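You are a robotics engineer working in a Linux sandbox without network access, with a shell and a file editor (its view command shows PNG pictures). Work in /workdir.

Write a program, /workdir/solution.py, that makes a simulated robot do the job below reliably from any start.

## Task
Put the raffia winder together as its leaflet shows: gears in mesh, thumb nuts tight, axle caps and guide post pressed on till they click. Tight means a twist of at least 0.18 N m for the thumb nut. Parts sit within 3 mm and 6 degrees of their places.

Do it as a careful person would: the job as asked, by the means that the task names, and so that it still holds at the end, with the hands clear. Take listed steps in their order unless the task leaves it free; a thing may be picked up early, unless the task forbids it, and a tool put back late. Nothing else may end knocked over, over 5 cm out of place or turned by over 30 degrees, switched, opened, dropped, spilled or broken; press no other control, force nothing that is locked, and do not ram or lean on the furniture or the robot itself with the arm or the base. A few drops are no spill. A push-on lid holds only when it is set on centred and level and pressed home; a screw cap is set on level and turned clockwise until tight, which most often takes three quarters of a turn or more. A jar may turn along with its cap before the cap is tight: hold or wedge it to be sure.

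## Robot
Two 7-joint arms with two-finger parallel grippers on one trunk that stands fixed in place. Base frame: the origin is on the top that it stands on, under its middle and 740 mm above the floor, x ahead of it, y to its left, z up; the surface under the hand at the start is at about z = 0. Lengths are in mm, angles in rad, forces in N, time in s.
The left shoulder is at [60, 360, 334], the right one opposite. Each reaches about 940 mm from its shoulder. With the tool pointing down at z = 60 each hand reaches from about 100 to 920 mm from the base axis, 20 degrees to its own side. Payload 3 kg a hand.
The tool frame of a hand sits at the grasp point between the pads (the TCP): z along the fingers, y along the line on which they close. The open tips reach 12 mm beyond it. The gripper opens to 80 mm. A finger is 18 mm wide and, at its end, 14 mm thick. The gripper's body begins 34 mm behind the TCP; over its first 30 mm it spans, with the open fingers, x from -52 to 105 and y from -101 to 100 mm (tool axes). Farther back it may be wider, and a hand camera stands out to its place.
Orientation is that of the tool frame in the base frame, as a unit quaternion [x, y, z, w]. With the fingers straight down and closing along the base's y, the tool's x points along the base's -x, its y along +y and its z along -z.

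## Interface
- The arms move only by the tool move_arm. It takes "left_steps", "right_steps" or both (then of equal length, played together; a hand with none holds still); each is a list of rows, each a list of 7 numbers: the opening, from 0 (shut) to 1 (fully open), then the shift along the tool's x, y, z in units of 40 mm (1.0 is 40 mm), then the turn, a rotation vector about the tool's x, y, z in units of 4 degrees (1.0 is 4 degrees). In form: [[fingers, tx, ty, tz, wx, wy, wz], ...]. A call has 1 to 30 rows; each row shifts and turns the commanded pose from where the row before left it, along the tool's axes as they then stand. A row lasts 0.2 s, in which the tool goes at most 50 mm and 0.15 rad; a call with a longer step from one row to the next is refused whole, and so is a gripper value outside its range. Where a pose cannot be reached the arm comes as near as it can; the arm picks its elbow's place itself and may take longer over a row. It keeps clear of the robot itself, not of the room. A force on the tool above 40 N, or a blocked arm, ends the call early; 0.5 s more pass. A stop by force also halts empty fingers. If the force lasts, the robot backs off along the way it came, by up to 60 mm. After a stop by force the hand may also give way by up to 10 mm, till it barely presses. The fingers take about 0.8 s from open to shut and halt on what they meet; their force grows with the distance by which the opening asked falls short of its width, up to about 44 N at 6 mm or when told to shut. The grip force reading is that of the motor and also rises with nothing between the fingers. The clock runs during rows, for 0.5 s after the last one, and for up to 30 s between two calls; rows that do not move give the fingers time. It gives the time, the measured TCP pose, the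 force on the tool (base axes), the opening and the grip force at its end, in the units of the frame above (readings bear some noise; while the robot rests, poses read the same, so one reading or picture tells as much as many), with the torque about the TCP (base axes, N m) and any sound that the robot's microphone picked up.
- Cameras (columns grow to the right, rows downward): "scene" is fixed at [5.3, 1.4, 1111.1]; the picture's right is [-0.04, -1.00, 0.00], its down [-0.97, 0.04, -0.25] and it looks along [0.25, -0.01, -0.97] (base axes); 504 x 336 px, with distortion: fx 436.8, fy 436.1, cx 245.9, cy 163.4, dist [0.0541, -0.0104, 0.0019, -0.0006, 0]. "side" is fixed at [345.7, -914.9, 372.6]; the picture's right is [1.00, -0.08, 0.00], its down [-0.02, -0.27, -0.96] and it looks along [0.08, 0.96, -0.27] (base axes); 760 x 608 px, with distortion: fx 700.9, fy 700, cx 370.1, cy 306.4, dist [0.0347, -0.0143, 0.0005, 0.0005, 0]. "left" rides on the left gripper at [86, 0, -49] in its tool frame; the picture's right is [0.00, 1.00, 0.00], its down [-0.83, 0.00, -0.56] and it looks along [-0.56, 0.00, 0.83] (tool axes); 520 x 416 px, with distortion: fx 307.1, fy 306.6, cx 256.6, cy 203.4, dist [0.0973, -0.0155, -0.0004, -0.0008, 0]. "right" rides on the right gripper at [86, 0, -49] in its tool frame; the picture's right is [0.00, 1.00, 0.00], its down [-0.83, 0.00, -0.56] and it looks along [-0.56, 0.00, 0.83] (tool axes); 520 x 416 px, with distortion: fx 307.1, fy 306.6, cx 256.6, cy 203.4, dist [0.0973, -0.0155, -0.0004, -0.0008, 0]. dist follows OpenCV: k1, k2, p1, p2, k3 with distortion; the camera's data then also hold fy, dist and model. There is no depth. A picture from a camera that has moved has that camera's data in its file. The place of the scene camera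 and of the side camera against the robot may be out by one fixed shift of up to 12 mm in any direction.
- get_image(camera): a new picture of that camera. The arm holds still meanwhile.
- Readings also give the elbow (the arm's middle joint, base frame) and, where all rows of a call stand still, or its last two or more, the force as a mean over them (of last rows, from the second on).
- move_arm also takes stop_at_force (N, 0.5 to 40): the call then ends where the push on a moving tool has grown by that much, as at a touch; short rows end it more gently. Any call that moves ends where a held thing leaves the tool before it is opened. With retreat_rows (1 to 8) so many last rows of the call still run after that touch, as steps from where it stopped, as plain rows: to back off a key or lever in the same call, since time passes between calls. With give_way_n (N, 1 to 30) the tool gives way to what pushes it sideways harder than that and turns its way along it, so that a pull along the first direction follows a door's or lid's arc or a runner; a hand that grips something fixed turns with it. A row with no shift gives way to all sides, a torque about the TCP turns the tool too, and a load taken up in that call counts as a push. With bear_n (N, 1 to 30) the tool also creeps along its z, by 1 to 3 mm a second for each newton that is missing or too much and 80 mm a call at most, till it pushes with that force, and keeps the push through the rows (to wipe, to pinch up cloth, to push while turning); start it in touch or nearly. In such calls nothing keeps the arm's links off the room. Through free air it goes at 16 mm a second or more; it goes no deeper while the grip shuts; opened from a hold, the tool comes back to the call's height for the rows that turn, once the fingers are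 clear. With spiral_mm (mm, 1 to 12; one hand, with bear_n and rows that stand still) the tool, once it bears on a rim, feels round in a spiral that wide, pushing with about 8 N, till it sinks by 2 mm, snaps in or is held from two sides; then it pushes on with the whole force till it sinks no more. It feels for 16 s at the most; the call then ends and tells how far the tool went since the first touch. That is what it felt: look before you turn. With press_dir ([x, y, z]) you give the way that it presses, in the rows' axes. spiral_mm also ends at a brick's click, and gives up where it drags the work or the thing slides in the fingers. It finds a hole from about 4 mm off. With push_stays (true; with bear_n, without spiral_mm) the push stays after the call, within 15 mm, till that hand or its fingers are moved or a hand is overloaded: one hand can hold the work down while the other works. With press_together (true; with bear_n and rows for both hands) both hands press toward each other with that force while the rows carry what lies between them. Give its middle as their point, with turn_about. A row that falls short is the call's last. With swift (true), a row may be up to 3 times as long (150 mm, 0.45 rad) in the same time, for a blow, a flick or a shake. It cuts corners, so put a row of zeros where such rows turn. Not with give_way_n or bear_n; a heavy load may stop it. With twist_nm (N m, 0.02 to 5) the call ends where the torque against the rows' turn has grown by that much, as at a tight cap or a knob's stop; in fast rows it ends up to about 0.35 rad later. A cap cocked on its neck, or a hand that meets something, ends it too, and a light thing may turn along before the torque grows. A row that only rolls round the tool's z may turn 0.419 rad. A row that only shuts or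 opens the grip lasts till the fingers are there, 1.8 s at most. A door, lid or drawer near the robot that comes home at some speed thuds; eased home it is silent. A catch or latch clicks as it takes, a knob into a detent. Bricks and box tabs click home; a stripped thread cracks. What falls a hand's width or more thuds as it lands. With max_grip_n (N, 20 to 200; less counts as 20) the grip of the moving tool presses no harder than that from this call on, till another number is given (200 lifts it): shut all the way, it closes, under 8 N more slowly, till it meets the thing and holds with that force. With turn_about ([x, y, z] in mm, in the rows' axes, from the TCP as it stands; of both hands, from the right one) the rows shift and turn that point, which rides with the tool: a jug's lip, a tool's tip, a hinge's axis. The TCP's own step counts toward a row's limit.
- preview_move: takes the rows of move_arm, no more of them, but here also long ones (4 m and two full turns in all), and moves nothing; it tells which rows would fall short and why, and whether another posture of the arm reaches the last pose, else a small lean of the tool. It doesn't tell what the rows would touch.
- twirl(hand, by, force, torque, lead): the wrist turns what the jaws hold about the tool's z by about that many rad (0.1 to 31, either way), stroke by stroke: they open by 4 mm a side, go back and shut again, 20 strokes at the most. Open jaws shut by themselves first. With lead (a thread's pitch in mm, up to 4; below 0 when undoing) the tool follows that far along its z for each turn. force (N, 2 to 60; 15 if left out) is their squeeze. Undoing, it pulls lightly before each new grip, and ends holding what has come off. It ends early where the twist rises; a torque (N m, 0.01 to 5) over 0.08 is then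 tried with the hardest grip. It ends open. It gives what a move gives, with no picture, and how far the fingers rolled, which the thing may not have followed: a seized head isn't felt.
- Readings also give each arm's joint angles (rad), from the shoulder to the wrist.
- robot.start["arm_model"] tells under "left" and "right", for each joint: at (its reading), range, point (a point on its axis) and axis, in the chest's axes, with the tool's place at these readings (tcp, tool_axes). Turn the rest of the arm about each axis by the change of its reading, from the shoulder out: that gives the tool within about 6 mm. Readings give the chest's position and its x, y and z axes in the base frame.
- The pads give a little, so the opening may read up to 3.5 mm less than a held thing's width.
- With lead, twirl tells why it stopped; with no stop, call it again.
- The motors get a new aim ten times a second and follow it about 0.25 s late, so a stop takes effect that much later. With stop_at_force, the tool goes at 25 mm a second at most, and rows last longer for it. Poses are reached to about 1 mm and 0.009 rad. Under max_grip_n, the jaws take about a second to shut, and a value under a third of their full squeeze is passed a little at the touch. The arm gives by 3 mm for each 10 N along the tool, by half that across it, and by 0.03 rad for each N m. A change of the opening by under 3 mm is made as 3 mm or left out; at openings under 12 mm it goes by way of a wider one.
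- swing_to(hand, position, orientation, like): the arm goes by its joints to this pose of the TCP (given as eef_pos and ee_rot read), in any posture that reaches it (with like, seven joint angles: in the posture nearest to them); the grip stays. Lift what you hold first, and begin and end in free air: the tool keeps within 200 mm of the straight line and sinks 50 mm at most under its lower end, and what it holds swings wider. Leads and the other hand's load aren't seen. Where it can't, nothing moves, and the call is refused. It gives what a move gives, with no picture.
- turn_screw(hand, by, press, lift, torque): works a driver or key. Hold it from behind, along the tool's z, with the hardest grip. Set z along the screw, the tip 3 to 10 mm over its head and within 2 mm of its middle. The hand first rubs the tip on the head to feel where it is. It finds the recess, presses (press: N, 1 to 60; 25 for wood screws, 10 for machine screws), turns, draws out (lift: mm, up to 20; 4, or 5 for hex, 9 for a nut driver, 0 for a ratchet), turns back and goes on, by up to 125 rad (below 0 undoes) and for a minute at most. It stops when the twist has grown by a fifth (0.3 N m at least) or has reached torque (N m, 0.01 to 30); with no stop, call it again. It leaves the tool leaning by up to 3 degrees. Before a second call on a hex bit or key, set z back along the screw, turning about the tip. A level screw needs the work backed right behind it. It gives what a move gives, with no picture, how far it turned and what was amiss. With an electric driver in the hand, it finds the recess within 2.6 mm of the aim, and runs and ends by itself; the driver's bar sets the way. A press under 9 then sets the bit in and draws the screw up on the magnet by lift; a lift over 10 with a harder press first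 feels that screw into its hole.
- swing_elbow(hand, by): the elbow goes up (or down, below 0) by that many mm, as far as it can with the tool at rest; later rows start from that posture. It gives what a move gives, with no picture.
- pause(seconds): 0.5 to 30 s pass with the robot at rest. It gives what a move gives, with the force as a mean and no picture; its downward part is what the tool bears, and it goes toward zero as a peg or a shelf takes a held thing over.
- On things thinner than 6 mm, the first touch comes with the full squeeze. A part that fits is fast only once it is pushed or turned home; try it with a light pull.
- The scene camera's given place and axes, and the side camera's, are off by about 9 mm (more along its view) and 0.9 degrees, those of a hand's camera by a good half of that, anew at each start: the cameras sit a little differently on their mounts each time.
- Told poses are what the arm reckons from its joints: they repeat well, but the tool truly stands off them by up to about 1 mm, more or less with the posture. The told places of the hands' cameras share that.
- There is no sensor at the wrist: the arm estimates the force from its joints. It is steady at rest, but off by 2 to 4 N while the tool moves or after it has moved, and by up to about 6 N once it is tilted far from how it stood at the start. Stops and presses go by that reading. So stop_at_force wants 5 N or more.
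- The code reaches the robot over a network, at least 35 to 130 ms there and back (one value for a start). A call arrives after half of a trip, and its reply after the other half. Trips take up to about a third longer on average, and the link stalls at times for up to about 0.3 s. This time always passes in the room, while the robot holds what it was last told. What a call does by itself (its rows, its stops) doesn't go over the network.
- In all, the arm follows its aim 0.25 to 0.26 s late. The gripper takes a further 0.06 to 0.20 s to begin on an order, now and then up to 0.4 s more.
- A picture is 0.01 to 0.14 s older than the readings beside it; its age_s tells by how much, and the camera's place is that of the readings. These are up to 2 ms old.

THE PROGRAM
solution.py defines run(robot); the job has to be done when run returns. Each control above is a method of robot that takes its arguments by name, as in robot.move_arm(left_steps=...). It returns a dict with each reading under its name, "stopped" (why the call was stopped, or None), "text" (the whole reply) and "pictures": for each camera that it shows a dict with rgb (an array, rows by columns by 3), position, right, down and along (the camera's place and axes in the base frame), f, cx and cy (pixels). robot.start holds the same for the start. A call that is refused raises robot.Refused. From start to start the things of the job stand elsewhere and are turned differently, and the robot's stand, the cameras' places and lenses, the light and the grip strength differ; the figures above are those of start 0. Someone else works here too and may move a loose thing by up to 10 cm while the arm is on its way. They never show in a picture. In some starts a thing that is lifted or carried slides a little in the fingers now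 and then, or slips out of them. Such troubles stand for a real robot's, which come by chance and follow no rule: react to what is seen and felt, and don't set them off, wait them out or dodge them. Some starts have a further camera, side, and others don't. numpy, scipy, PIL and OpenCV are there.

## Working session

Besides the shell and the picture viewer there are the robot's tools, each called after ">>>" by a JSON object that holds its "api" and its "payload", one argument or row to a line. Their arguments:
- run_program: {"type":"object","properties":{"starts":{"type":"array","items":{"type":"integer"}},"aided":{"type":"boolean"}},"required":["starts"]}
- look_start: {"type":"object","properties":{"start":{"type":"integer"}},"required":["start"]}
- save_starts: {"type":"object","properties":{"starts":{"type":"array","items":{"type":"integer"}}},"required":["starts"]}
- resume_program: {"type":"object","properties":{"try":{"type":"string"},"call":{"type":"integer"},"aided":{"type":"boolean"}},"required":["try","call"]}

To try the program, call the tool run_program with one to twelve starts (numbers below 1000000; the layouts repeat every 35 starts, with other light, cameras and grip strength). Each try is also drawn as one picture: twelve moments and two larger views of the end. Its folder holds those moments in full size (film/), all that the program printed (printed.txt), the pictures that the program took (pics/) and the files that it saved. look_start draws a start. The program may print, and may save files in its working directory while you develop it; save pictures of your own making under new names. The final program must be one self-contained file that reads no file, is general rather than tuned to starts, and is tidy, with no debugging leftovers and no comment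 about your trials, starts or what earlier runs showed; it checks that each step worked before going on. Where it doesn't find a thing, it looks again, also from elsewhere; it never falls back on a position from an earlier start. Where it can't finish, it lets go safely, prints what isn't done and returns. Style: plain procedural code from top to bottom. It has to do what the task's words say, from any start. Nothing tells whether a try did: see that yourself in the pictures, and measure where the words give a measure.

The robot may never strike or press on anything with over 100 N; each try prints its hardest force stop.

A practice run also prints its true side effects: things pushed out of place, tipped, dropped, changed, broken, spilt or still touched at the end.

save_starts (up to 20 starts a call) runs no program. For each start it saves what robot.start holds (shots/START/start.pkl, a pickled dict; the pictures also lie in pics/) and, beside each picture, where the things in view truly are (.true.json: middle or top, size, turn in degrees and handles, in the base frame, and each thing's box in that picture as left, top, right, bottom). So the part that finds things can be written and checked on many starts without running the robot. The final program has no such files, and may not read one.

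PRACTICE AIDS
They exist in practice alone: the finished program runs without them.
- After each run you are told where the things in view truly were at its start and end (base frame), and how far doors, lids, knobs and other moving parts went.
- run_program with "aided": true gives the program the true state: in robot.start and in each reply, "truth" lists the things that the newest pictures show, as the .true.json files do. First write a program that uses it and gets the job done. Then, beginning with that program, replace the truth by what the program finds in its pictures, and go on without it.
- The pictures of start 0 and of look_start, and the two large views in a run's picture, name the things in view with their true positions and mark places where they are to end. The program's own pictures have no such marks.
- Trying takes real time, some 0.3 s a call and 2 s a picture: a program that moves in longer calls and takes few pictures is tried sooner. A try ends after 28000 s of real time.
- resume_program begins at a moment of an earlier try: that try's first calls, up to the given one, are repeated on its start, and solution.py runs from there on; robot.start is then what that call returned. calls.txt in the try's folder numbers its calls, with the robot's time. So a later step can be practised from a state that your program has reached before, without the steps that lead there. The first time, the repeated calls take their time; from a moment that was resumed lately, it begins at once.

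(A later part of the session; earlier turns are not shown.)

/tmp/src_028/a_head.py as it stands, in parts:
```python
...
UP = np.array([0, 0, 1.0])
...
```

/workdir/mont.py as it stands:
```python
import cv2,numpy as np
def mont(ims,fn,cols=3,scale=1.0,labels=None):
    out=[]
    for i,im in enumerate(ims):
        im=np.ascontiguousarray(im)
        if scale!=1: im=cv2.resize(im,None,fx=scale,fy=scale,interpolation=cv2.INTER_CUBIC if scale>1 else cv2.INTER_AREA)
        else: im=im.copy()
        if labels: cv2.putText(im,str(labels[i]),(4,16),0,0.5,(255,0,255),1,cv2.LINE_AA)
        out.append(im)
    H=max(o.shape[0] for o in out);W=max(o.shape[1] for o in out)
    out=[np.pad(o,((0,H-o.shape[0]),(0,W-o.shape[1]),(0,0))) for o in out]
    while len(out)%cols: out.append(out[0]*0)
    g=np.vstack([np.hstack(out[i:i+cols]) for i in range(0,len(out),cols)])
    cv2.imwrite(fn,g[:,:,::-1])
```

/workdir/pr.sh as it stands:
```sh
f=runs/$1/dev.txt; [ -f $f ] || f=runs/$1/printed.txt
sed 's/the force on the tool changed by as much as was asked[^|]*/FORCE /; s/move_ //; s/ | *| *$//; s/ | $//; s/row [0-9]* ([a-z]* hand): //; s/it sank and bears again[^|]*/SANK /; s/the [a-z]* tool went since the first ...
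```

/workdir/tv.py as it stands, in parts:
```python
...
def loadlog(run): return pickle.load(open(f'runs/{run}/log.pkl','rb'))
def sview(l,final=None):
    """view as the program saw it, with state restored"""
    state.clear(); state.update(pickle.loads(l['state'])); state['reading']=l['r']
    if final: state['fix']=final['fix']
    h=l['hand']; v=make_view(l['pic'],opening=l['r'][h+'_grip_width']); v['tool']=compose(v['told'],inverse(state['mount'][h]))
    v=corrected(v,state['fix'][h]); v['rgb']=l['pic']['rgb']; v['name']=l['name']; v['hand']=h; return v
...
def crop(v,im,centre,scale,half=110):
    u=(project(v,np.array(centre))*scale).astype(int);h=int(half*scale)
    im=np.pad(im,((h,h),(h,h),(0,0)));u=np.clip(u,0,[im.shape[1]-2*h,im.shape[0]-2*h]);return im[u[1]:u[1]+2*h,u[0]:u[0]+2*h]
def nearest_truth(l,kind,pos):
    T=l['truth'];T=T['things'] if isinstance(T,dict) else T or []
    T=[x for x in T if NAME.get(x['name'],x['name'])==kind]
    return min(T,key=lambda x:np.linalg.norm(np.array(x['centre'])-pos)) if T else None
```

>>> {"api": "run_program", "payload": {
  "starts": [7,8,14,18,23,28,0,3,15,16,17,19],
  "aided": true
}}

```text
start 7: the program ran to its end; ended at 1239 s after 533 calls; force stops 0; side effects: none; picture: runs/028_start7/film.png
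truly, at the start (base frame, mm): brass bush middle [346.0, 1.0, 5.0], turned 156.0 degrees; brass bush middle [229.0, 172.0, 5.0], turned 10.0 degrees; brass bush middle [174.0, 70.0, 5.0], turned -129.0 degrees; large gear middle [10.0, -177.0, 20.0], turned 65.0 degrees; small gear middle [242.0, -160.0, 20.0], turned 85.0 degrees; middle gear middle [85.0, 143.0, 9.0], turned -31.0 degrees; pillar middle [467.0, 254.0, 14.0], turned -80.0 degrees; pillar middle [384.0, 30.0, 14.0], turned -170.0 degrees; gear guard middle [400.0, -25.0, 15.0], turned -135.0 degrees; hand wheel middle [100.0, -68.0, 20.0], turned -55.0 degrees; reel middle [656.0, 239.0, 27.0], turned -140.0 degrees; card core middle [417.0, 439.0, 24.0], turned -30.0 degrees; top flange middle [308.0, 286.0, 9.0], turned 118.0 degrees; small raffia spool middle [534.0, 443.0, 25.0], turned -50.0 degrees; thumb nut middle [-62.0, -55.0, 7.0], turned 138.0 degrees; thumb nut middle [146.0, -222.0, 7.0], turned 100.0 degrees
truly, at the end (base frame, mm): brass bush middle [251.0, -11.0, 23.0], turned 126.0 degrees; brass bush middle [289.0, 28.0, 23.0], turned -37.0 degrees; brass bush middle [317.0, 55.0, 23.0], turned -150.0 degrees; large gear middle [251.0, -11.0, 48.0], turned 42.0 degrees; small gear middle [317.0, 55.0, 48.0], turned 33.0 degrees; middle gear middle [289.0, 28.0, 37.0], turned -61.0 degrees; pillar middle [355.0, 94.0, 32.0], turned -80.0 degrees; pillar middle [207.0, -55.0, 32.0], turned 143.0 degrees; gear guard middle [282.0, 19.0, 49.0], turned -135.0 degrees; hand wheel middle [251.0, -11.0, 74.0], turned -139.0 degrees; reel middle [317.0, 55.0, 80.0], turned -147.0 degrees; card core middle [316.0, 56.0, 83.0], turned -90.0 degrees; top flange middle [317.0, 56.0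, 115.0], turned 73.0 degrees; small raffia spool middle [423.0, 162.0, 43.0], turned -50.0 degrees; thumb nut middle [355.0, 93.0, 59.0], turned -34.0 degrees; thumb nut middle [206.0, -55.0, 59.0], turned 90.0 degrees
The winder is put together.

start 8: the program ran to its end; ended at 1076 s after 495 calls; force stops 1, the hardest at 43 N; side effects: none; picture: runs/028_start8/film.png
truly, at the start (base frame, mm): brass bush middle [219.0, -205.0, 5.0], turned 117.0 degrees; brass bush middle [355.0, 234.0, 5.0], turned 3.0 degrees; brass bush middle [491.0, 108.0, 5.0], turned -158.0 degrees; large gear middle [233.0, -7.0, 20.0], turned -169.0 degrees; small gear middle [277.0, 112.0, 20.0], turned 98.0 degrees; middle gear middle [213.0, -275.0, 9.0], turned -133.0 degrees; pillar middle [296.0, -82.0, 14.0], turned -73.0 degrees; pillar middle [123.0, 177.0, 14.0], turned -143.0 degrees; gear guard middle [500.0, -35.0, 15.0], turned -90.0 degrees; hand wheel middle [429.0, -311.0, 20.0], turned -171.0 degrees; reel middle [241.0, 355.0, 27.0], turned -113.0 degrees; card core middle [325.0, 419.0, 24.0], turned -137.0 degrees; top flange middle [607.0, 330.0, 9.0], turned -93.0 degrees; small raffia spool middle [459.0, 226.0, 25.0], turned -14.0 degrees; thumb nut middle [229.0, -99.0, 7.0], turned -158.0 degrees; thumb nut middle [347.0, -415.0, 7.0], turned 68.0 degrees
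truly, at the end (base frame, mm): brass bush middle [385.0, -76.0, 23.0], turned 61.0 degrees; brass bush middle [385.0, -37.0, 23.0], turned -26.0 degrees; brass bush middle [385.0, -130.0, 23.0], turned -171.0 degrees; large gear middle [385.0, -130.0, 48.0], turned -178.0 degrees; small gear middle [385.0, -37.0, 48.0], turned 96.0 degrees; middle gear middle [385.0, -76.0, 37.0], turned 154.0 degrees; pillar middle [385.0, 17.0, 32.0], turned -103.0 degrees; pillar middle [385.0, -193.0, 32.0], turned 7.0 degrees; gear guard middle [384.0, -88.0, 49.0], turned -90.0 degrees; hand wheel middle [385.0, -130.0, 74.0], turned -88.0 degrees; reel middle [385.0, -37.0, 80.0], turned 5.0 degrees; card core middle [386.0, -37.0, 83.0], turned 180.0 degrees; top flange middle [385.0, -37.0, 115.0], turned -153.0 degrees; small raffia spool middle [386.0, 112.0, 43.0], turned -14.0 degrees; thumb nut middle [385.0, -193.0, 59.0], turned -109.0 degrees; thumb nut middle [385.0, 17.0, 59.0], turned 165.0 degrees
The winder is put together.

start 14: the program ran to its end; ended at 977 s after 460 calls; force stops 0; side effects: none; picture: runs/028_start14/film.png
truly, at the start (base frame, mm): brass bush middle [177.0, -173.0, 5.0], turned -158.0 degrees; brass bush middle [306.0, 34.0, 5.0], turned -61.0 degrees; brass bush middle [304.0, 144.0, 5.0], turned -95.0 degrees; large gear middle [82.0, -231.0, 20.0], turned -132.0 degrees; small gear middle [267.0, 238.0, 20.0], turned -159.0 degrees; middle gear middle [275.0, -81.0, 9.0], turned -167.0 degrees; pillar middle [303.0, -10.0, 14.0], turned 148.0 degrees; pillar middle [492.0, 350.0, 14.0], turned 20.0 degrees; gear guard middle [500.0, 65.0, 15.0], turned -90.0 degrees; hand wheel middle [507.0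, -300.0, 20.0], turned 62.0 degrees; reel middle [226.0, 470.0, 27.0], turned -148.0 degrees; card core middle [333.0, 368.0, 24.0], turned 124.0 degrees; top flange middle [410.0, 446.0, 9.0], turned -157.0 degrees; small raffia spool middle [411.0, 300.0, 25.0], turned 96.0 degrees; thumb nut middle [298.0, -264.0, 7.0], turned 138.0 degrees; thumb nut middle [262.0, 128.0, 7.0], turned 172.0 degrees
truly, at the end (base frame, mm): brass bush middle [385.0, 24.0, 23.0], turned 142.0 degrees; brass bush middle [385.0, -30.0, 23.0], turned -67.0 degrees; brass bush middle [385.0, 63.0, 23.0], turned -115.0 degrees; large gear middle [385.0, -30.0, 48.0], turned -83.0 degrees; small gear middle [385.0, 63.0, 48.0], turned -71.0 degrees; middle gear middle [385.0, 24.0, 37.0], turned 147.0 degrees; pillar middle [385.0, 117.0, 32.0], turned 172.0 degrees; pillar middle [385.0, -93.0, 32.0], turned -95.0 degrees; gear guard middle [385.0, 12.0, 49.0], turned -90.0 degrees; hand wheel middle [385.0, -30.0, 74.0], turned -84.0 degrees; reel middle [385.0, 63.0, 80.0], turned 109.0 degrees; card core middle [384.0, 63.0, 83.0], turned 109.0 degrees; top flange middle [385.0, 62.0, 115.0], turned 128.0 degrees; small raffia spool middle [384.0, 212.0, 43.0], turned 51.0 degrees; thumb nut middle [385.0, 117.0, 59.0], turned -117.0 degrees; thumb nut middle [385.0, -93.0, 59.0], turned -128.0 degrees
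The winder is put together.

start 18: the program ran to its end; ended at 1124 s after 513 calls; force stops 1, the hardest at 40 N; side effects: none; picture: runs/028_start18/film.png
truly, at the start (base frame, mm): brass bush middle [331.0, 169.0, 5.0], turned 61.0 degrees; brass bush middle [377.0, -257.0, 5.0], turned -140.0 degrees; brass bush middle [364.0, -339.0, 5.0], turned 83.0 degrees; large gear middle [385.0, -416.0, 20.0], turned 106.0 degrees; small gear middle [280.0, -101.0, 20.0], turned 164.0 degrees; middle gear middle [185.0, -39.0, 9.0], turned 89.0 degrees; pillar middle [245.0, 157.0, 14.0], turned 70.0 degrees; pillar middle [445.0, -49.0, 14.0], turned -148.0 degrees; gear guard middle [500.0, -35.0, 15.0], turned -90.0 degrees; hand wheel middle [545.0, -305.0, 20.0], turned -60.0 degrees; reel middle [163.0, 255.0, 27.0], turned -6.0 degrees; card core middle [297.0, 80.0, 24.0], turned 172.0 degrees; top flange middle [305.0, 307.0, 9.0], turned 168.0 degrees; small raffia spool middle [436.0, 270.0, 25.0], turned 151.0 degrees; thumb nut middle [231.0, -326.0, 7.0], turned 59.0 degrees; thumb nut middle [298.0, -207.0, 7.0], turned -150.0 degrees
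truly, at the end (base frame, mm): brass bush middle [385.0, -37.0, 23.0], turned 64.0 degrees; brass bush middle [385.0, -76.0, 23.0], turned -141.0 degrees; brass bush middle [385.0, -130.0, 23.0], turned 100.0 degrees; large gear middle [385.0, -130.0, 48.0], turned 176.0 degrees; small gear middle [385.0, -37.0, 48.0], turned -103.0 degrees; middle gear middle [385.0, -76.0, 37.0], turned 97.0 degrees; pillar middle [385.0, 17.0, 32.0], turned 85.0 degrees; pillar middle [386.0, -193.0, 32.0], turned -95.0 degrees; gear guard middle [385.0, -87.0, 49.0], turned -90.0 degrees; hand wheel middle [385.0, -130.0, 74.0], turned -94.0 degrees; reel middle [385.0, -37.0, 80.0], turned 74.0 degrees; card core middle [385.0, -37.0, 83.0], turned -157.0 degrees; top flange middle [385.0, -37.0, 115.0], turned -177.0 degrees; small raffia spool middle [386.0, 113.0, 43.0], turned 61.0 degrees; thumb nut middle [385.0, 17.0, 59.0], turned 154.0 degrees; thumb nut middle [385.0, -193.0, 59.0], turned 137.0 degrees
Looking for it again: the nut slipped from the fingers.
The winder is put together.

start 23: the program ran to its end; ended at 1173 s after 536 calls; force stops 0; side effects: none; picture: runs/028_start23/film.png
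truly, at the start (base frame, mm): brass bush middle [449.0, 109.0, 5.0], turned -95.0 degrees; brass bush middle [407.0, -80.0, 5.0], turned 43.0 degrees; brass bush middle [420.0, -234.0, 5.0], turned 15.0 degrees; large gear middle [474.0, -332.0, 20.0], turned 164.0 degrees; small gear middle [272.0, -257.0, 20.0], turned 155.0 degrees; middle gear middle [123.0, -229.0, 9.0], turned 12.0 degrees; pillar middle [344.0, 249.0, 14.0], turned -3.0 degrees; pillar middle [398.0, 256.0, 14.0], turned -180.0 degrees; gear guard middle [450.0, -35.0, 15.0], turned -90.0 degrees; hand wheel middle [169.0, -440.0, 20.0], turned 92.0 degrees; reel middle [167.0, -8.0, 27.0], turned 101.0 degrees; card core middle [236.0, -32.0, 24.0], turned -82.0 degrees; top flange middle [179.0, 141.0, 9.0], turned 174.0 degrees; small raffia spool middle [218.0, 368.0, 25.0], turned 138.0 degrees; thumb nut middle [217.0, -233.0, 7.0], turned 67.0 degrees; thumb nut middle [391.0, -131.0, 7.0], turned 176.0 degrees
truly, at the end (base frame, mm): brass bush middle [335.0, -130.0, 23.0], turned -110.0 degrees; brass bush middle [335.0, -76.0, 23.0], turned -18.0 degrees; brass bush middle [335.0, -37.0, 23.0], turned 69.0 degrees; large gear middle [335.0, -130.0, 48.0], turned 175.0 degrees; small gear middle [335.0, -37.0, 48.0], turned 85.0 degrees; middle gear middle [335.0, -76.0, 37.0], turned 116.0 degrees; pillar middle [335.0, 17.0, 32.0], turned 55.0 degrees; pillar middle [335.0, -193.0, 32.0], turned 126.0 degrees; gear guard middle [335.0, -88.0, 49.0], turned -90.0 degrees; hand wheel middle [335.0, -130.0, 74.0], turned -96.0 degrees; reel middle [335.0, -37.0, 80.0], turned 177.0 degrees; card core middle [335.0, -38.0, 83.0], turned -82.0 degrees; top flange middle [335.0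, -37.0, 115.0], turned 129.0 degrees; small raffia spool middle [335.0, 112.0, 43.0], turned 35.0 degrees; thumb nut middle [335.0, -193.0, 59.0], turned 33.0 degrees; thumb nut middle [335.0, 17.0, 59.0], turned -107.0 degrees
The winder is put together.

start 28: the program ran to its end; ended at 722 s after 360 calls; force stops 0; side effects: none; picture: runs/028_start28/film.png
truly, at the start (base frame, mm): brass bush middle [482.0, 27.0, 5.0], turned 157.0 degrees; brass bush middle [219.0, 350.0, 5.0], turned -7.0 degrees; brass bush middle [224.0, -213.0, 5.0], turned -21.0 degrees; large gear middle [291.0, 51.0, 20.0], turned 12.0 degrees; small gear middle [263.0, -272.0, 20.0], turned -95.0 degrees; middle gear middle [335.0, -228.0, 9.0], turned -153.0 degrees; pillar middle [450.0, 181.0, 14.0], turned 103.0 degrees; pillar middle [417.0, 339.0, 14.0], turned -31.0 degrees; gear guard middle [500.0, 65.0, 15.0], turned -90.0 degrees; hand wheel middle [149.0, 114.0, 20.0], turned 83.0 degrees; reel middle [332.0, 347.0, 27.0], turned -16.0 degrees; card core middle [426.0, 443.0, 24.0], turned 69.0 degrees; top flange middle [211.0, 240.0, 9.0], turned -87.0 degrees; small raffia spool middle [515.0, 379.0, 25.0], turned -92.0 degrees; thumb nut middle [261.0, 168.0, 7.0], turned -169.0 degrees; thumb nut middle [512.0, -186.0, 7.0], turned -179.0 degrees
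truly, at the end (base frame, mm): brass bush middle [385.0, 24.0, 23.0], turned 97.0 degrees; brass bush middle [219.0, 350.0, 5.0], turned -7.0 degrees; brass bush middle [385.0, 63.0, 23.0], turned -53.0 degrees; large gear middle [291.0, 51.0, 20.0], turned 12.0 degrees; small gear middle [279.0, -177.0, 20.0], turned -90.0 degrees; middle gear middle [335.0, -228.0, 9.0], turned -153.0 degrees; pillar middle [450.0, 181.0, 14.0], turned 103.0 degrees; pillar middle [417.0, 339.0, 14.0], turned -31.0 degrees; gear guard middle [201.0, -60.0, 3.0], turned -165.0 degrees; hand wheel middle [149.0, 114.0, 20.0], turned 83.0 degrees; reel middle [332.0, 347.0, 27.0], turned -16.0 degrees; card core middle [426.0, 443.0, 24.0], turned 69.0 degrees; top flange middle [211.0, 240.0, 9.0], turned -87.0 degrees; small raffia spool middle [515.0, 379.0, 25.0], turned -92.0 degrees; thumb nut middle [261.0, 168.0, 7.0], turned -169.0 degrees; thumb nut middle [512.0, -186.0, 7.0], turned -179.0 degrees
Stopped: no bush is to be seen. Not fitted: bush, small gear, middle gear, large gear, pillar, pillar, guard, nut, nut, wheel, reel, core, flange, cap, cap, spool, post

start 0: the program ran to its end; ended at 1117 s after 513 calls; force stops 0; side effects: none; picture: runs/028_start0/film.png
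truly, at the start (base frame, mm): brass bush middle [229.0, -190.0, 5.0], turned 81.0 degrees; brass bush middle [347.0, 362.0, 5.0], turned 159.0 degrees; brass bush middle [308.0, -293.0, 5.0], turned -148.0 degrees; large gear middle [498.0, -368.0, 20.0], turned -146.0 degrees; small gear middle [231.0, -357.0, 20.0], turned -77.0 degrees; middle gear middle [374.0, -377.0, 9.0], turned 19.0 degrees; pillar middle [137.0, 217.0, 14.0], turned -54.0 degrees; pillar middle [178.0, 302.0, 14.0], turned -158.0 degrees; gear guard middle [500.0, 65.0, 15.0], turned -90.0 degrees; hand wheel middle [252.0, -92.0, 20.0], turned 174.0 degrees; reel middle [488.0, 344.0, 27.0], turned 20.0 degrees; card core middle [85.0, 220.0, 24.0], turned -173.0 degrees; top flange middle [216.0, 163.0, 9.0], turned -141.0 degrees; small raffia spool middle [179.0, 431.0, 25.0], turned -76.0 degrees; thumb nut middle [244.0, 78.0, 7.0], turned -33.0 degrees; thumb nut middle [393.0, -236.0, 7.0], turned 96.0 degrees
truly, at the end (base frame, mm): brass bush middle [385.0, 24.0, 23.0], turned 51.0 degrees; brass bush middle [385.0, 63.0, 23.0], turned 119.0 degrees; brass bush middle [385.0, -30.0, 23.0], turned -114.0 degrees; large gear middle [385.0, -30.0, 48.0], turned -89.0 degrees; small gear middle [385.0, 63.0, 48.0], turned -86.0 degrees; middle gear middle [385.0, 24.0, 37.0], turned -92.0 degrees; pillar middle [385.0, 118.0, 32.0], turned 50.0 degrees; pillar middle [385.0, -93.0, 32.0], turned 173.0 degrees; gear guard middle [386.0, 13.0, 49.0], turned -90.0 degrees; hand wheel middle [384.0, -29.0, 74.0], turned -89.0 degrees; reel middle [385.0, 64.0, 80.0], turned 93.0 degrees; card core middle [385.0, 64.0, 83.0], turned 172.0 degrees; top flange middle [385.0,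 63.0, 115.0], turned 174.0 degrees; small raffia spool middle [385.0, 213.0, 43.0], turned -106.0 degrees; thumb nut middle [385.0, 117.0, 59.0], turned 37.0 degrees; thumb nut middle [385.0, -93.0, 59.0], turned 136.0 degrees
The winder is put together.

start 3: the program ran to its end; ended at 1073 s after 436 calls; force stops 0; side effects: none; picture: runs/028_start3/film.png
truly, at the start (base frame, mm): brass bush middle [214.0, -291.0, 5.0], turned 56.0 degrees; brass bush middle [227.0, -22.0, 5.0], turned -132.0 degrees; brass bush middle [233.0, -201.0, 5.0], turned 157.0 degrees; large gear middle [354.0, -610.0, 20.0], turned 156.0 degrees; small gear middle [273.0, -248.0, 20.0], turned -4.0 degrees; middle gear middle [282.0, -399.0, 9.0], turned -148.0 degrees; pillar middle [174.0, -239.0, 14.0], turned 157.0 degrees; pillar middle [445.0, -220.0, 14.0], turned -72.0 degrees; gear guard middle [500.0, -235.0, 15.0], turned -90.0 degrees; hand wheel middle [606.0, -570.0, 20.0], turned -180.0 degrees; reel middle [344.0, 64.0, 27.0], turned -70.0 degrees; card core middle [156.0, -150.0, 24.0], turned 156.0 degrees; top flange middle [450.0, 90.0, 9.0], turned 62.0 degrees; small raffia spool middle [148.0, -53.0, 25.0], turned 139.0 degrees; thumb nut middle [446.0, -320.0, 7.0], turned 73.0 degrees; thumb nut middle [420.0, -489.0, 7.0], turned 133.0 degrees
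truly, at the end (base frame, mm): brass bush middle [385.0, -330.0, 23.0], turned 141.0 degrees; brass bush middle [385.0, -237.0, 23.0], turned -142.0 degrees; brass bush middle [385.0, -276.0, 23.0], turned 52.0 degrees; large gear middle [385.0, -330.0, 48.0], turned 180.0 degrees; small gear middle [385.0, -237.0, 48.0], turned 89.0 degrees; middle gear middle [385.0, -276.0, 37.0], turned -179.0 degrees; pillar middle [386.0, -393.0, 32.0], turned -175.0 degrees; pillar middle [386.0, -183.0, 32.0], turned 0.0 degrees; gear guard middle [385.0, -288.0, 49.0], turned -90.0 degrees; hand wheel middle [606.0, -570.0, 20.0], turned -180.0 degrees; reel middle [344.0, 64.0, 27.0], turned -70.0 degrees; card core middle [156.0, -150.0, 24.0], turned 156.0 degrees; top flange middle [450.0, 90.0, 9.0], turned 62.0 degrees; small raffia spool middle [149.0, 36.0, 25.0], turned 143.0 degrees; thumb nut middle [244.0, -58.0, 13.0], turned 120.0 degrees; thumb nut middle [385.0, -393.0, 59.0], turned 177.0 degrees
Looking for it again: the bush slipped from the fingers.
Looking for it again: the small gear slipped from the fingers.
Looking for it again: the nut slipped from the fingers.
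Looking for it again: the nut slipped from the fingers.
Stopped: the nut cannot be gripped. Not fitted: nut, wheel, reel, core, flange, cap, cap, spool, post

start 15: the program ran to its end; ended at 1027 s after 484 calls; force stops 1, the hardest at 43 N; side effects: none; picture: runs/028_start15/film.png
truly, at the start (base frame, mm): brass bush middle [306.0, -290.0, 5.0], turned -25.0 degrees; brass bush middle [265.0, -16.0, 5.0], turned -1.0 degrees; brass bush middle [458.0, -328.0, 5.0], turned -173.0 degrees; large gear middle [172.0, -15.0, 20.0], turned 72.0 degrees; small gear middle [216.0, -267.0, 20.0], turned -100.0 degrees; middle gear middle [262.0, -78.0, 9.0], turned -86.0 degrees; pillar middle [140.0, -164.0, 14.0], turned -170.0 degrees; pillar middle [345.0, 91.0, 14.0], turned -32.0 degrees; gear guard middle [500.0, -135.0, 15.0], turned -90.0 degrees; hand wheel middle [92.0, -498.0, 20.0], turned 97.0 degrees; reel middle [268.0, 47.0, 27.0], turned 63.0 degrees; card core middle [140.0, 143.0, 24.0], turned 136.0 degrees; top flange middle [257.0, 159.0, 9.0], turned 160.0 degrees; small raffia spool middle [482.0, 227.0, 25.0], turned -108.0 degrees; thumb nut middle [348.0, -582.0, 7.0], turned -94.0 degrees; thumb nut middle [317.0, -390.0, 7.0], turned 109.0 degrees
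truly, at the end (base frame, mm): brass bush middle [385.0, -230.0, 23.0], turned 23.0 degrees; brass bush middle [385.0, -176.0, 23.0], turned 6.0 degrees; brass bush middle [385.0, -137.0, 23.0], turned -138.0 degrees; large gear middle [385.0, -230.0, 48.0], turned 95.0 degrees; small gear middle [385.0, -137.0, 48.0], turned -85.0 degrees; middle gear middle [385.0, -176.0, 37.0], turned -117.0 degrees; pillar middle [385.0, -293.0, 32.0], turned -171.0 degrees; pillar middle [385.0, -82.0, 32.0], turned -31.0 degrees; gear guard middle [385.0, -188.0, 49.0], turned -90.0 degrees; hand wheel middle [385.0, -230.0, 74.0], turned -86.0 degrees; reel middle [385.0, -136.0, 80.0], turned 94.0 degrees; card core middle [384.0, -136.0, 83.0], turned -104.0 degrees; top flange middle [385.0, -136.0, 115.0], turned 115.0 degrees; small raffia spool middle [385.0, 14.0, 43.0], turned 147.0 degrees; thumb nut middle [385.0, -293.0, 59.0], turned -12.0 degrees; thumb nut middle [385.0, -83.0, 59.0], turned 136.0 degrees
The winder is put together.

start 16: the program ran to its end; ended at 1009 s after 465 calls; force stops 0; side effects: none; picture: runs/028_start16/film.png
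truly, at the start (base frame, mm): brass bush middle [319.0, 256.0, 5.0], turned -87.0 degrees; brass bush middle [285.0, 65.0, 5.0], turned 46.0 degrees; brass bush middle [292.0, -59.0, 5.0], turned 8.0 degrees; large gear middle [418.0, -400.0, 20.0], turned -65.0 degrees; small gear middle [177.0, -65.0, 20.0], turned -171.0 degrees; middle gear middle [106.0, -160.0, 9.0], turned 35.0 degrees; pillar middle [347.0, 297.0, 14.0], turned -7.0 degrees; pillar middle [331.0, -254.0, 14.0], turned 75.0 degrees; gear guard middle [500.0, -35.0, 15.0], turned -90.0 degrees; hand wheel middle [470.0, -268.0, 20.0], turned -61.0 degrees; reel middle [128.0, 228.0, 27.0], turned -87.0 degrees; card core middle [482.0, 255.0, 24.0], turned -143.0 degrees; top flange middle [231.0, 144.0, 9.0], turned 61.0 degrees; small raffia spool middle [508.0, 330.0, 25.0], turned 152.0 degrees; thumb nut middle [179.0, -128.0, 7.0], turned 85.0 degrees; thumb nut middle [221.0, -301.0, 7.0], turned -75.0 degrees
truly, at the end (base frame, mm): brass bush middle [385.0, -130.0, 23.0], turned -127.0 degrees; brass bush middle [385.0, -37.0, 23.0], turned 16.0 degrees; brass bush middle [385.0, -76.0, 23.0], turned 68.0 degrees; large gear middle [385.0, -130.0, 48.0], turned -1.0 degrees; small gear middle [385.0, -37.0, 48.0], turned 87.0 degrees; middle gear middle [385.0, -76.0, 37.0], turned -133.0 degrees; pillar middle [386.0, -193.0, 32.0], turned 54.0 degrees; pillar middle [385.0, 17.0, 32.0], turned 80.0 degrees; gear guard middle [385.0, -87.0, 49.0], turned -90.0 degrees; hand wheel middle [386.0, -130.0, 74.0], turned -91.0 degrees; reel middle [385.0, -37.0, 80.0], turned -3.0 degrees; card core middle [384.0, -36.0, 83.0], turned -158.0 degrees; top flange middle [385.0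, -37.0, 115.0], turned 67.0 degrees; small raffia spool middle [385.0, 112.0, 43.0], turned 121.0 degrees; thumb nut middle [385.0, -193.0, 59.0], turned 108.0 degrees; thumb nut middle [385.0, 17.0, 59.0], turned 55.0 degrees
The winder is put together.

start 17: the program ran to its end; ended at 1011 s after 471 calls; force stops 0; side effects: none; picture: runs/028_start17/film.png
truly, at the start (base frame, mm): brass bush middle [325.0, 208.0, 5.0], turned 152.0 degrees; brass bush middle [461.0, -83.0, 5.0], turned 38.0 degrees; brass bush middle [280.0, 91.0, 5.0], turned -174.0 degrees; large gear middle [284.0, -248.0, 20.0], turned 85.0 degrees; small gear middle [238.0, -376.0, 20.0], turned 86.0 degrees; middle gear middle [277.0, 31.0, 9.0], turned -86.0 degrees; pillar middle [116.0, 208.0, 14.0], turned -135.0 degrees; pillar middle [194.0, -20.0, 14.0], turned 135.0 degrees; gear guard middle [500.0, -35.0, 15.0], turned -90.0 degrees; hand wheel middle [348.0, -460.0, 20.0], turned -88.0 degrees; reel middle [223.0, 186.0, 27.0], turned 16.0 degrees; card core middle [255.0, -105.0, 24.0], turned -50.0 degrees; top flange middle [344.0, 357.0, 9.0], turned 162.0 degrees; small raffia spool middle [608.0, 230.0, 25.0], turned 112.0 degrees; thumb nut middle [280.0, -168.0, 7.0], turned 145.0 degrees; thumb nut middle [474.0, -188.0, 7.0], turned 114.0 degrees
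truly, at the end (base frame, mm): brass bush middle [385.0, -76.0, 23.0], turned 118.0 degrees; brass bush middle [385.0, -130.0, 23.0], turned 81.0 degrees; brass bush middle [385.0, -37.0, 23.0], turned -114.0 degrees; large gear middle [385.0, -130.0, 48.0], turned 3.0 degrees; small gear middle [385.0, -37.0, 48.0], turned 95.0 degrees; middle gear middle [385.0, -76.0, 37.0], turned -117.0 degrees; pillar middle [385.0, -193.0, 32.0], turned -165.0 degrees; pillar middle [385.0, 17.0, 32.0], turned 129.0 degrees; gear guard middle [385.0, -87.0, 49.0], turned -90.0 degrees; hand wheel middle [385.0, -130.0, 74.0], turned -87.0 degrees; reel middle [385.0, -37.0, 80.0], turned 94.0 degrees; card core middle [385.0, -36.0, 83.0], turned -35.0 degrees; top flange middle [385.0, -37.0, 115.0], turned 116.0 degrees; small raffia spool middle [385.0, 113.0, 43.0], turned 52.0 degrees; thumb nut middle [385.0, 17.0, 59.0], turned -162.0 degrees; thumb nut middle [385.0, -193.0, 59.0], turned 114.0 degrees
The winder is put together.

start 19: the program ran to its end; ended at 752 s after 358 calls; force stops 1, the hardest at 40 N; side effects: none; picture: runs/028_start19/film.png
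truly, at the start (base frame, mm): brass bush middle [331.0, 383.0, 5.0], turned 44.0 degrees; brass bush middle [476.0, -274.0, 5.0], turned 162.0 degrees; brass bush middle [338.0, -397.0, 5.0], turned -135.0 degrees; large gear middle [177.0, -492.0, 20.0], turned 103.0 degrees; small gear middle [448.0, -222.0, 20.0], turned -106.0 degrees; middle gear middle [165.0, -200.0, 9.0], turned 15.0 degrees; pillar middle [297.0, 57.0, 14.0], turned -132.0 degrees; pillar middle [140.0, 38.0, 14.0], turned -88.0 degrees; gear guard middle [500.0, -85.0, 15.0], turned -90.0 degrees; hand wheel middle [477.0, -419.0, 20.0], turned 54.0 degrees; reel middle [281.0, -126.0, 27.0], turned 149.0 degrees; card core middle [462.0, 217.0, 24.0], turned 51.0 degrees; top flange middle [172.0, 197.0, 9.0], turned -157.0 degrees; small raffia spool middle [366.0, 273.0, 25.0], turned -16.0 degrees; thumb nut middle [282.0, 7.0, 7.0], turned 81.0 degrees; thumb nut middle [369.0, -538.0, 7.0], turned 121.0 degrees
truly, at the end (base frame, mm): brass bush middle [385.0, -180.0, 23.0], turned -127.0 degrees; brass bush middle [385.0, -87.0, 23.0], turned -90.0 degrees; large gear middle [385.0, -180.0, 48.0], turned 173.0 degrees; small gear middle [385.0, -87.0, 48.0], turned -106.0 degrees; middle gear middle [385.0, -126.0, 37.0], turned -33.0 degrees; pillar middle [385.0, -33.0, 32.0], turned -117.0 degrees; gear guard middle [385.0, -138.0, 49.0], turned -90.0 degrees; hand wheel middle [477.0, -419.0, 20.0], turned 54.0 degrees; reel middle [281.0, -126.0, 27.0], turned 149.0 degrees; card core middle [462.0, 217.0, 24.0], turned 51.0 degrees; top flange middle [172.0, 197.0, 9.0], turned -157.0 degrees; small raffia spool middle [366.0, 273.0, 25.0], turned -16.0 degrees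; thumb nut middle [282.0, 7.0, 7.0], turned 81.0 degrees; thumb nut middle [269.0, -292.0, 13.0], turned -171.0 degrees; axle cap middle [302.0, -204.0, 10.0], turned 136.0 degrees; axle cap middle [250.0, -338.0, 10.0], turned -51.0 degrees
Looking for it again: the middle gear slipped from the fingers.
Stopped: the nut does not get tight. Not fitted: nut, nut, wheel, reel, core, flange, cap, cap, spool, post
```

```bash
cd /workdir; sh pr.sh 028_start28 190 | grep -v 'PREVIEW\|on pin\|^\[[0-9]*\] grip\|lowered\|confirm' | cut -c1-330 | tail -42; for s in 8 18 15; do echo == $s; sh pr.sh 028_start$s 200 | grep -B3 -A2 'passed its limit'; done
```

```text
[37] calib right [-2. 2.9 3.6 -0.3 0.4 -0.9] [384.7 65.2 0. ] 0.04 5
[54] calib left [-0.8 -5.3 10.5 -0. -0.3 -0. ] [384.9 64.7 0. ] 0.15 5
[54] search ['bush'] []
[106] survey leaflet [array([175., -15., 0.])] guard:1.00 post:1.00 large gear:0.83 flange:0.83 wheel:0.70 spool:0.78 middle gear:0.73 reel:0.71 core:0.77 nut:0.79 small gear:0.73 cap:0.85 b
[106] ===== 0 bush t 197.5
[112] pick bush [223.9 -213.2 -0.1] l597 y59 t12 ro0 score 0.86 True w 17.8 err [-0.1 -0.2 -0.4] tilt 0
[115] over l441 y-2 t12 ro0 seat [385. 62.8 18.1] shift [0.2 -0.4 0.1]
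[121] ===== 1 bush t 225.6
[128] r [229.3 350.1 53.4] F [1.4 -1. 1.3] Mz 0.18 w 31.0 | | right hand out of reach, approached as far as the arm can: row 7 (row 7: the arm would meet the robot's body; short by 4.0 mm an
[130] pick bush [219.7 349.9 -0.1] r726 y-77 t25 ro0 score 0.84 False w 31.0 err [0.7 -0.1 -0.4] tilt 0
[134] r [229.3 353.1 56.2] F [1.6 -2.4 0.8] Mz 0.11 w 31.0 | | right hand out of reach, approached as far as the arm can: row 5 (row 5: the arm would meet the robot's body; short by 4.0 mm a
[136] pick bush [219.5 350.1 -0.1] r728 y-62 t25 ro0 score 0.84 False w 31.0 err [0.5 0.1 -0.4] tilt 0
[140] r [229.7 347.4 58.1] F [1. -3.4 1.6] Mz 0.12 w 31.0 | | right hand out of reach, approached as far as the arm can: row 5 (row 5: the arm would meet the robot's body; short by 4.0 mm an
[142] pick bush [219.5 349.9 -0.1] r728 y-92 t25 ro0 score 0.84 False w 31.0 err [0.5 -0.1 -0.5] tilt 0
[142] search ['bush'] []
[181] ELBOW right [0.3 -0.8 1. 2.8 0.5 1.4 -0.5] [-139.0, -351.0, 593.0]
[198] found []
[206] pick guard [500.1 65.3 12.1] l548 y-52 t0 ro4 score 1 True w 43.6 err [0.1 0.3 -0.4] tilt 0 yawerr 0.2
[210] l [159.1 -69.7 14.8] F [0.5 0.7 -0.5] Mz -0.03 w 43.6 | FORCE
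[212] set down True [159.1 -69.4 59.3] l441 y-88 t0 ro4
[212] search ['bush'] []
[243] ELBOW left [0.3 -0.4 1.1 2.6 0.3 1.3 -0.3] [-50.0, 315.1, 638.0]
[282] found [([482.0, 26.0, -0.0], 0, 0.88, 'err [0. -1. -0.4] tilt 0')]
[288] pick bush [481.6 26.5 -0. ] l539 y38 t12 ro0 score 0.88 True w 16.8 err [-0.4 -0.5 -0.4] tilt 0
[291] over l469 y-13 t12 ro0 seat [385.1 23.7 17.8] shift [0.4 -0.4 -0.2]
[297] ===== 2 bush t 603.3
[297] search ['bush'] []
[358] found []
[360] end t 722.3 cpu 204
== 8
[426] over r460 y0 t-0 ro-0 seat [385.1 -36.1 130.1] shift [0.4 0.3 0.1]
[429] lowered True 129.3 off [0.5 0.6]
[430] r [385.6 -36. 141.1] F [1.1 2.3 5.6] Mz 0.05 w 17.1 | FORCE
[432] r [385.8 -35.3 138.7] F [0. 1. 2.] Mz 0.16 w 17.1 | the force on the tool passed its limit at 43 N (the readings ar | heard: snap
[436] on pin [0.2 0. 1. ] yaw 44.9 match 0.69 
[436] on pin [0.1 -0.2 16.9] yaw 44.9 match 0.22 
== 18
[341] grip 0.53 moved [0.3 -0.1 0.5] [-0. 0.1 1.6] err [0.4 0.3 -0.1] tilt 0 yawerr 4.2
[341] over r399 y11 t1 ro-0 seat [385.4 -129.1 53.7] shift [-0.1 0.1 -0. ]
[345] lowered True 54.2 off [-0. 0.3]
[346] r [385.4 -128.8 69.8] F [-0.4 -1.1 -0.6] Mz 0.09 w 79.9 | the force on the tool passed its limit at 40 N (the readings are
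[348] on pin [0.1 0.3 0.4] yaw -91.7 match 0.76 err [0.6 1.1 -0.9] tilt 0 yawerr 2.3
[348] on pin [0.2 0.3 10.1] yaw -88.7 match 0.2 err [0.6 1.2 8.8] tilt 0 yawerr 5.3
== 15
[436] over r349 y68 t0 ro-1 seat [383.6 -229.8 75.1] shift [-1. -0.1 0.1]
[440] lowered True 73.3 off [0.6 1.3]
[441] r [384.4 -229.3 83.4] F [-0.1 1.5 1.9] Mz -0.14 w 17.1 | FORCE
[443] r [384.3 -229.2 82.1] F [-0.3 1.1 2.3] Mz -0.07 w 17.1 | the force on the tool passed its limit at 43 N (the readings are | heard: snap
[447] on pin [0.1 0.5 -0.6] yaw 89.7 match 0.87 
[447] on pin [0.1 0.4 5.6] yaw 89.7 match 0.26 
```

```bash
cd /workdir; sh pr.sh 028_start19 190 | tail -22; echo; sh pr.sh 028_start3 190 | grep -v 'PREVIEW\|on pin\|lowered\|confirm' | grep -A200 '===== 9' | tail -48
```

```text
[299] on pin [-0.1 0.2 0. ] yaw -120.0 match 0.84 err [-0.1 -0.1 0.2] tilt 0
[299] on pin [0. 0.3 6.1] yaw -120.0 match 0.33 err [-0. 0.1 6.3] tilt 0
[299] confirm True seat yaw -120.0
[299] ===== 8 guard t 566.4
[305] pick guard [500.2 -85.6 12.4] r490 y62 t0 ro0 score 1 True w 43.4 err [0.2 -0.6 -0.1] tilt 0 yawerr -0.1
[308] grip 0.56 moved [-0.4 0. -0.2] [-0. -0.1 -0. ] err [0.1 -0.8 -0.1] tilt 0 yawerr 0.0
[308] over r371 y61 t-0 ro0 seat [384.8 -138.5 46. ] shift [0. 0. 0.]
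[311] r [385.2 -181.2 57. ] F [-1.6 0.9 1.9] Mz 0.1 w 43.4 | FORCE
[311] lowered True 46.7 off [0.3 -0.4]
[314] on pin [0.3 -0.4 1.4] yaw 0.2 match 0.92 err [0.1 -0.9 0.9] tilt 0 yawerr 0.2
[314] on pin [0.2 0.5 3.2] yaw 0.1 match 0.81 err [0.1 0. 2.7] tilt 0 yawerr 0.1
[314] confirm True seat yaw 0.1
[314] ===== 9 nut t 601.4
[320] pick nut [368.6 -538.5 -0.1] r357 y15 t0 ro0 score 0.73 True w 24.5 err [-0.4 -0.5 -0.3] tilt 0
[323] grip 0.66 moved [-2. 0. 4.2] [0.1 -1.9 -0. ] err [1.2 1.2 -1. ] tilt 0
[323] over r344 y25 t-0 ro-0 seat [385. -243.5 58.3] shift [0.3 -0. 0.3]
[328] r [384.2 -243.7 80.1] F [0.2 0.7 1. ] Mz 0.01 w 24.5 | FORCE
[328] lowered True 60.9 off [-0.2 0.7]
[340] r [385. -243.3 68.8] F [0.5 1.2 0.2] Mz -0.08 w 5.3 | the torque grew by the amount asked; the commanded pose is now t
[349] r [385. -243.5 67.6] F [0.8 2.3 -0.4] Mz -0.24 w 5.3 | the torque grew by the amount asked; the commanded pose is now t
[353] r [385.1 -243.4 69.1] F [1.3 1.8 0.6] Mz -0.24 w 5.3 | the torque grew by the amount asked; the commanded pose is now t
[358] end t 752.2 cpu 105

[306] ===== 9 nut t 655.9
[312] pick nut [420.2 -489.4 -0.5] r383 y-10 t0 ro0 score 0.72 True w 24.4 err [0.2 -0.4 -0.7] tilt 0
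[316] grip 0.48 moved [-0.2 0. -0.1] [0. -0. 0.] err [0.8 -0.5 -0.3] tilt 0
[316] over r327 y5 t-1 ro-0 seat [385.2 -392.9 58.2] shift [-0.1 0.1 0.2]
[332] r [384.9 -392.7 67.7] F [-1.8 1.4 1. ] Mz -0.02 w 24.4 | the torque grew by the amount asked; the commanded pose is now t
[336] r [385.2 -392.8 68.2] F [-0.6 2.4 1.9] Mz -0.16 w 24.4 | the torque grew by the amount asked; the commanded pose is now t
[340] ===== 10 nut t 775.2
[347] pick nut [446.5 -319.8 -0.4] r390 y-6 t25 ro0 score 0.8 True w 24.4 err [0.5 0.2 -0.6] tilt 0
[351] grip 0.38 moved [1. 0. 0.1] [0. -0. -0.] err [1. 0.1 -0.2] tilt 0
[352] r [401.7 -500.9 16.4] F [-1.7 0. 0.9] Mz 0.19 w 24.4 | FORCE
[354] set down True [401.5 -501.2 61.4] r370 y-8 t25 ro0
[361] pick nut [399.4 -499.8 -0.1] r371 y-22 t0 ro0 score 1 True w 25.2 err [0.4 0.2 -0.3] tilt 0
[363] r [489.9 -332.9 129.9] F [-0.5 0.5 1.2] Mz -0.12 w 0.0 | the held thing left the tool; the commanded pose is now the mea | heard: thud
[363] caught False
[363] search ['nut'] []
[367] found [([489.0, -365.0, -0.0], 0, 0.78, 'err [1.1 -0.7 -0.3] tilt 0')]
[373] pick nut [488.3 -364.5 -0.1] r430 y16 t12 ro0 score 0.78 True w 24.8 err [0.3 -0.5 -0.3] tilt 0
[377] grip 0.46 moved [0.5 0. -0.2] [-0. -0.1 0. ] err [-0.2 0. 0.3] tilt 1
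[378] r [500.6 -499.9 15.3] F [-0.3 0.9 1. ] Mz 0.08 w 24.8 | FORCE
[380] set down True [500.6 -499.3 60.6] r462 y3 t12 ro0
[387] pick nut [499.6 -499.8 0. ] r465 y3 t0 ro0 score 1 True w 24.8 err [0.6 0.2 -0.2] tilt 0
[389] r [471.1 -232.9 131.1] F [-0.8 -0.5 1.1] Mz 0.04 w 0.0 | the held thing left the tool; the commanded pose is now the mea | heard: thud
[389] caught False
[389] search ['nut'] []
[392] found [([442.0, -304.0, 14.0], 180, 0.67, 'err [-0. -0.1 -0.2] tilt 180')]
[399] pick nut [443.1 -303.8 13.4] r388 y-8 t35 ro0 score 0.7 True LEAN 180 w 24.8 err [1.1 0.2 -0.4] tilt 180
[404] r [247.2 -55.2 22.5] F [-0.1 0. 1. ] Mz 0.18 w 24.4 | FORCE
[406] set down True [247.4 -55.4 67.7] r358 y152 t-28 ro0
[406] search ['nut'] []
[409] found [([228.0, -66.0, 13.0], 180, 0.58, 'err [0. 0.2 -0.3] tilt 180')]
[415] pick nut [227.9 -65.1 13.4] r342 y29 t45 ro0 score 0.58 True LEAN 180 w 24.4 err [-0.1 0.9 -0.4] tilt 180
[418] r [247.6 -54.3 21.1] F [-1. -0.6 0.8] Mz 0.09 w 24.4 | FORCE
[420] set down True [247.7 -54.8 66. ] r358 y152 t-28 ro0
[420] search ['nut'] []
[433] found [([113.0, -5.0, 13.0], 90, 0.51, 'err [-132.3 46.6 -0.4] tilt 90')]
[436] end t 1072.8 cpu 377
```

```bash
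cd /workdir; for d in runs/028_* runs/026_*; do awk '/=====/{k=$4} k=="nut" && /lowered/{printf "%s%s(%s%s) ", (prev ~ /changed by as much/ ? "F" : ""), $4,$6,$7} {prev=$0}' $d/dev.txt; done; echo; export OMP_NUM_THREADS=1 OPENBLAS_NUM_THREADS=1; python - <<'E'
from tv import *
ims=[]
for l in loadlog('028_start19'):
    if l['name'].split()[0]=='323':
        v=sview(l); ims.append(crop(v,cv2.resize(v['rgb'],None,fx=3,fy=3,interpolation=cv2.INTER_CUBIC),v['tool'][0]-UP*15,3,50))
for l in loadlog('028_start3'):
    n=int(l['name'].split()[0])
    if n>420:
        v=sview(l); c=np.array([245,-58,13.]); print(n,np.linalg.norm(v['camera'][0]-c),nearest_truth(l,'nut',c))
        ims.append(crop(v,cv2.resize(v['rgb'],None,fx=3,fy=3,interpolation=cv2.INTER_CUBIC),c,3,50))
cv2.imwrite('/tmp/a.png',np.hstack(ims)[...,::-1])
E
```

```text
F57.8([0.20.4]) F58.1([0.40.3]) F57.9([0.30.5]) F57.9([-0.20.1]) F57.8([-0.2-0.1]) 58.5([0.7) 57.4([0.8) 57.7([-0.41.5]) F57.7([0.30.6]) F57.7([-0.10.1]) F58.3([-0.-0.2]) 57.8([-0.4-0.3]) F60.9([-0.20.7]) F58.0([-0.5-0.4]) F57.6([-0.11.1]) 57.7([0.60.) 57.8([-0.8-1.2]) F57.9([0.20.1]) F58.0([0.1) 58.4([-0.1-0.) F57.5([0.6) F57.8([-0.20.3]) 57.5([0.40.3]) 57.9([-0.0.3]) F57.4([-0.0.3]) F57.9([-0.1-0.) 57.5([0.30.5]) 51.0([0.4) 57.6([0.30.2]) F58.2([0.1) F57.4([0.50.1]) F57.9([0.3) 57.7([-0.3-0.2]) 57.8([-0.20.1]) 57.7([-1.1-0.4]) 57.3([0.1) 57.4([-0.30.8]) 
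423 276.777712810013 {'name': 'thumb nut', 'centre': [244.0, -58.0, 13.0], 'size': [26.0, 26.0, 14.0], 'yaw': 120.0, 'tilt': 90, 'foot_top_z': [0.0, 27.0]}
426 244.6958139798697 {'name': 'thumb nut', 'centre': [244.0, -58.0, 13.0], 'size': [26.0, 26.0, 14.0], 'yaw': 120.0, 'tilt': 90, 'foot_top_z': [0.0, 27.0]}
430 208.76050608196803 {'name': 'thumb nut', 'centre': [244.0, -58.0, 13.0], 'size': [26.0, 26.0, 14.0], 'yaw': 120.0, 'tilt': 90, 'foot_top_z': [0.0, 27.0]}
433 288.9896464188846 {'name': 'thumb nut', 'centre': [244.0, -58.0, 13.0], 'size': [26.0, 26.0, 14.0], 'yaw': 120.0, 'tilt': 90, 'foot_top_z': [0.0, 27.0]}
```

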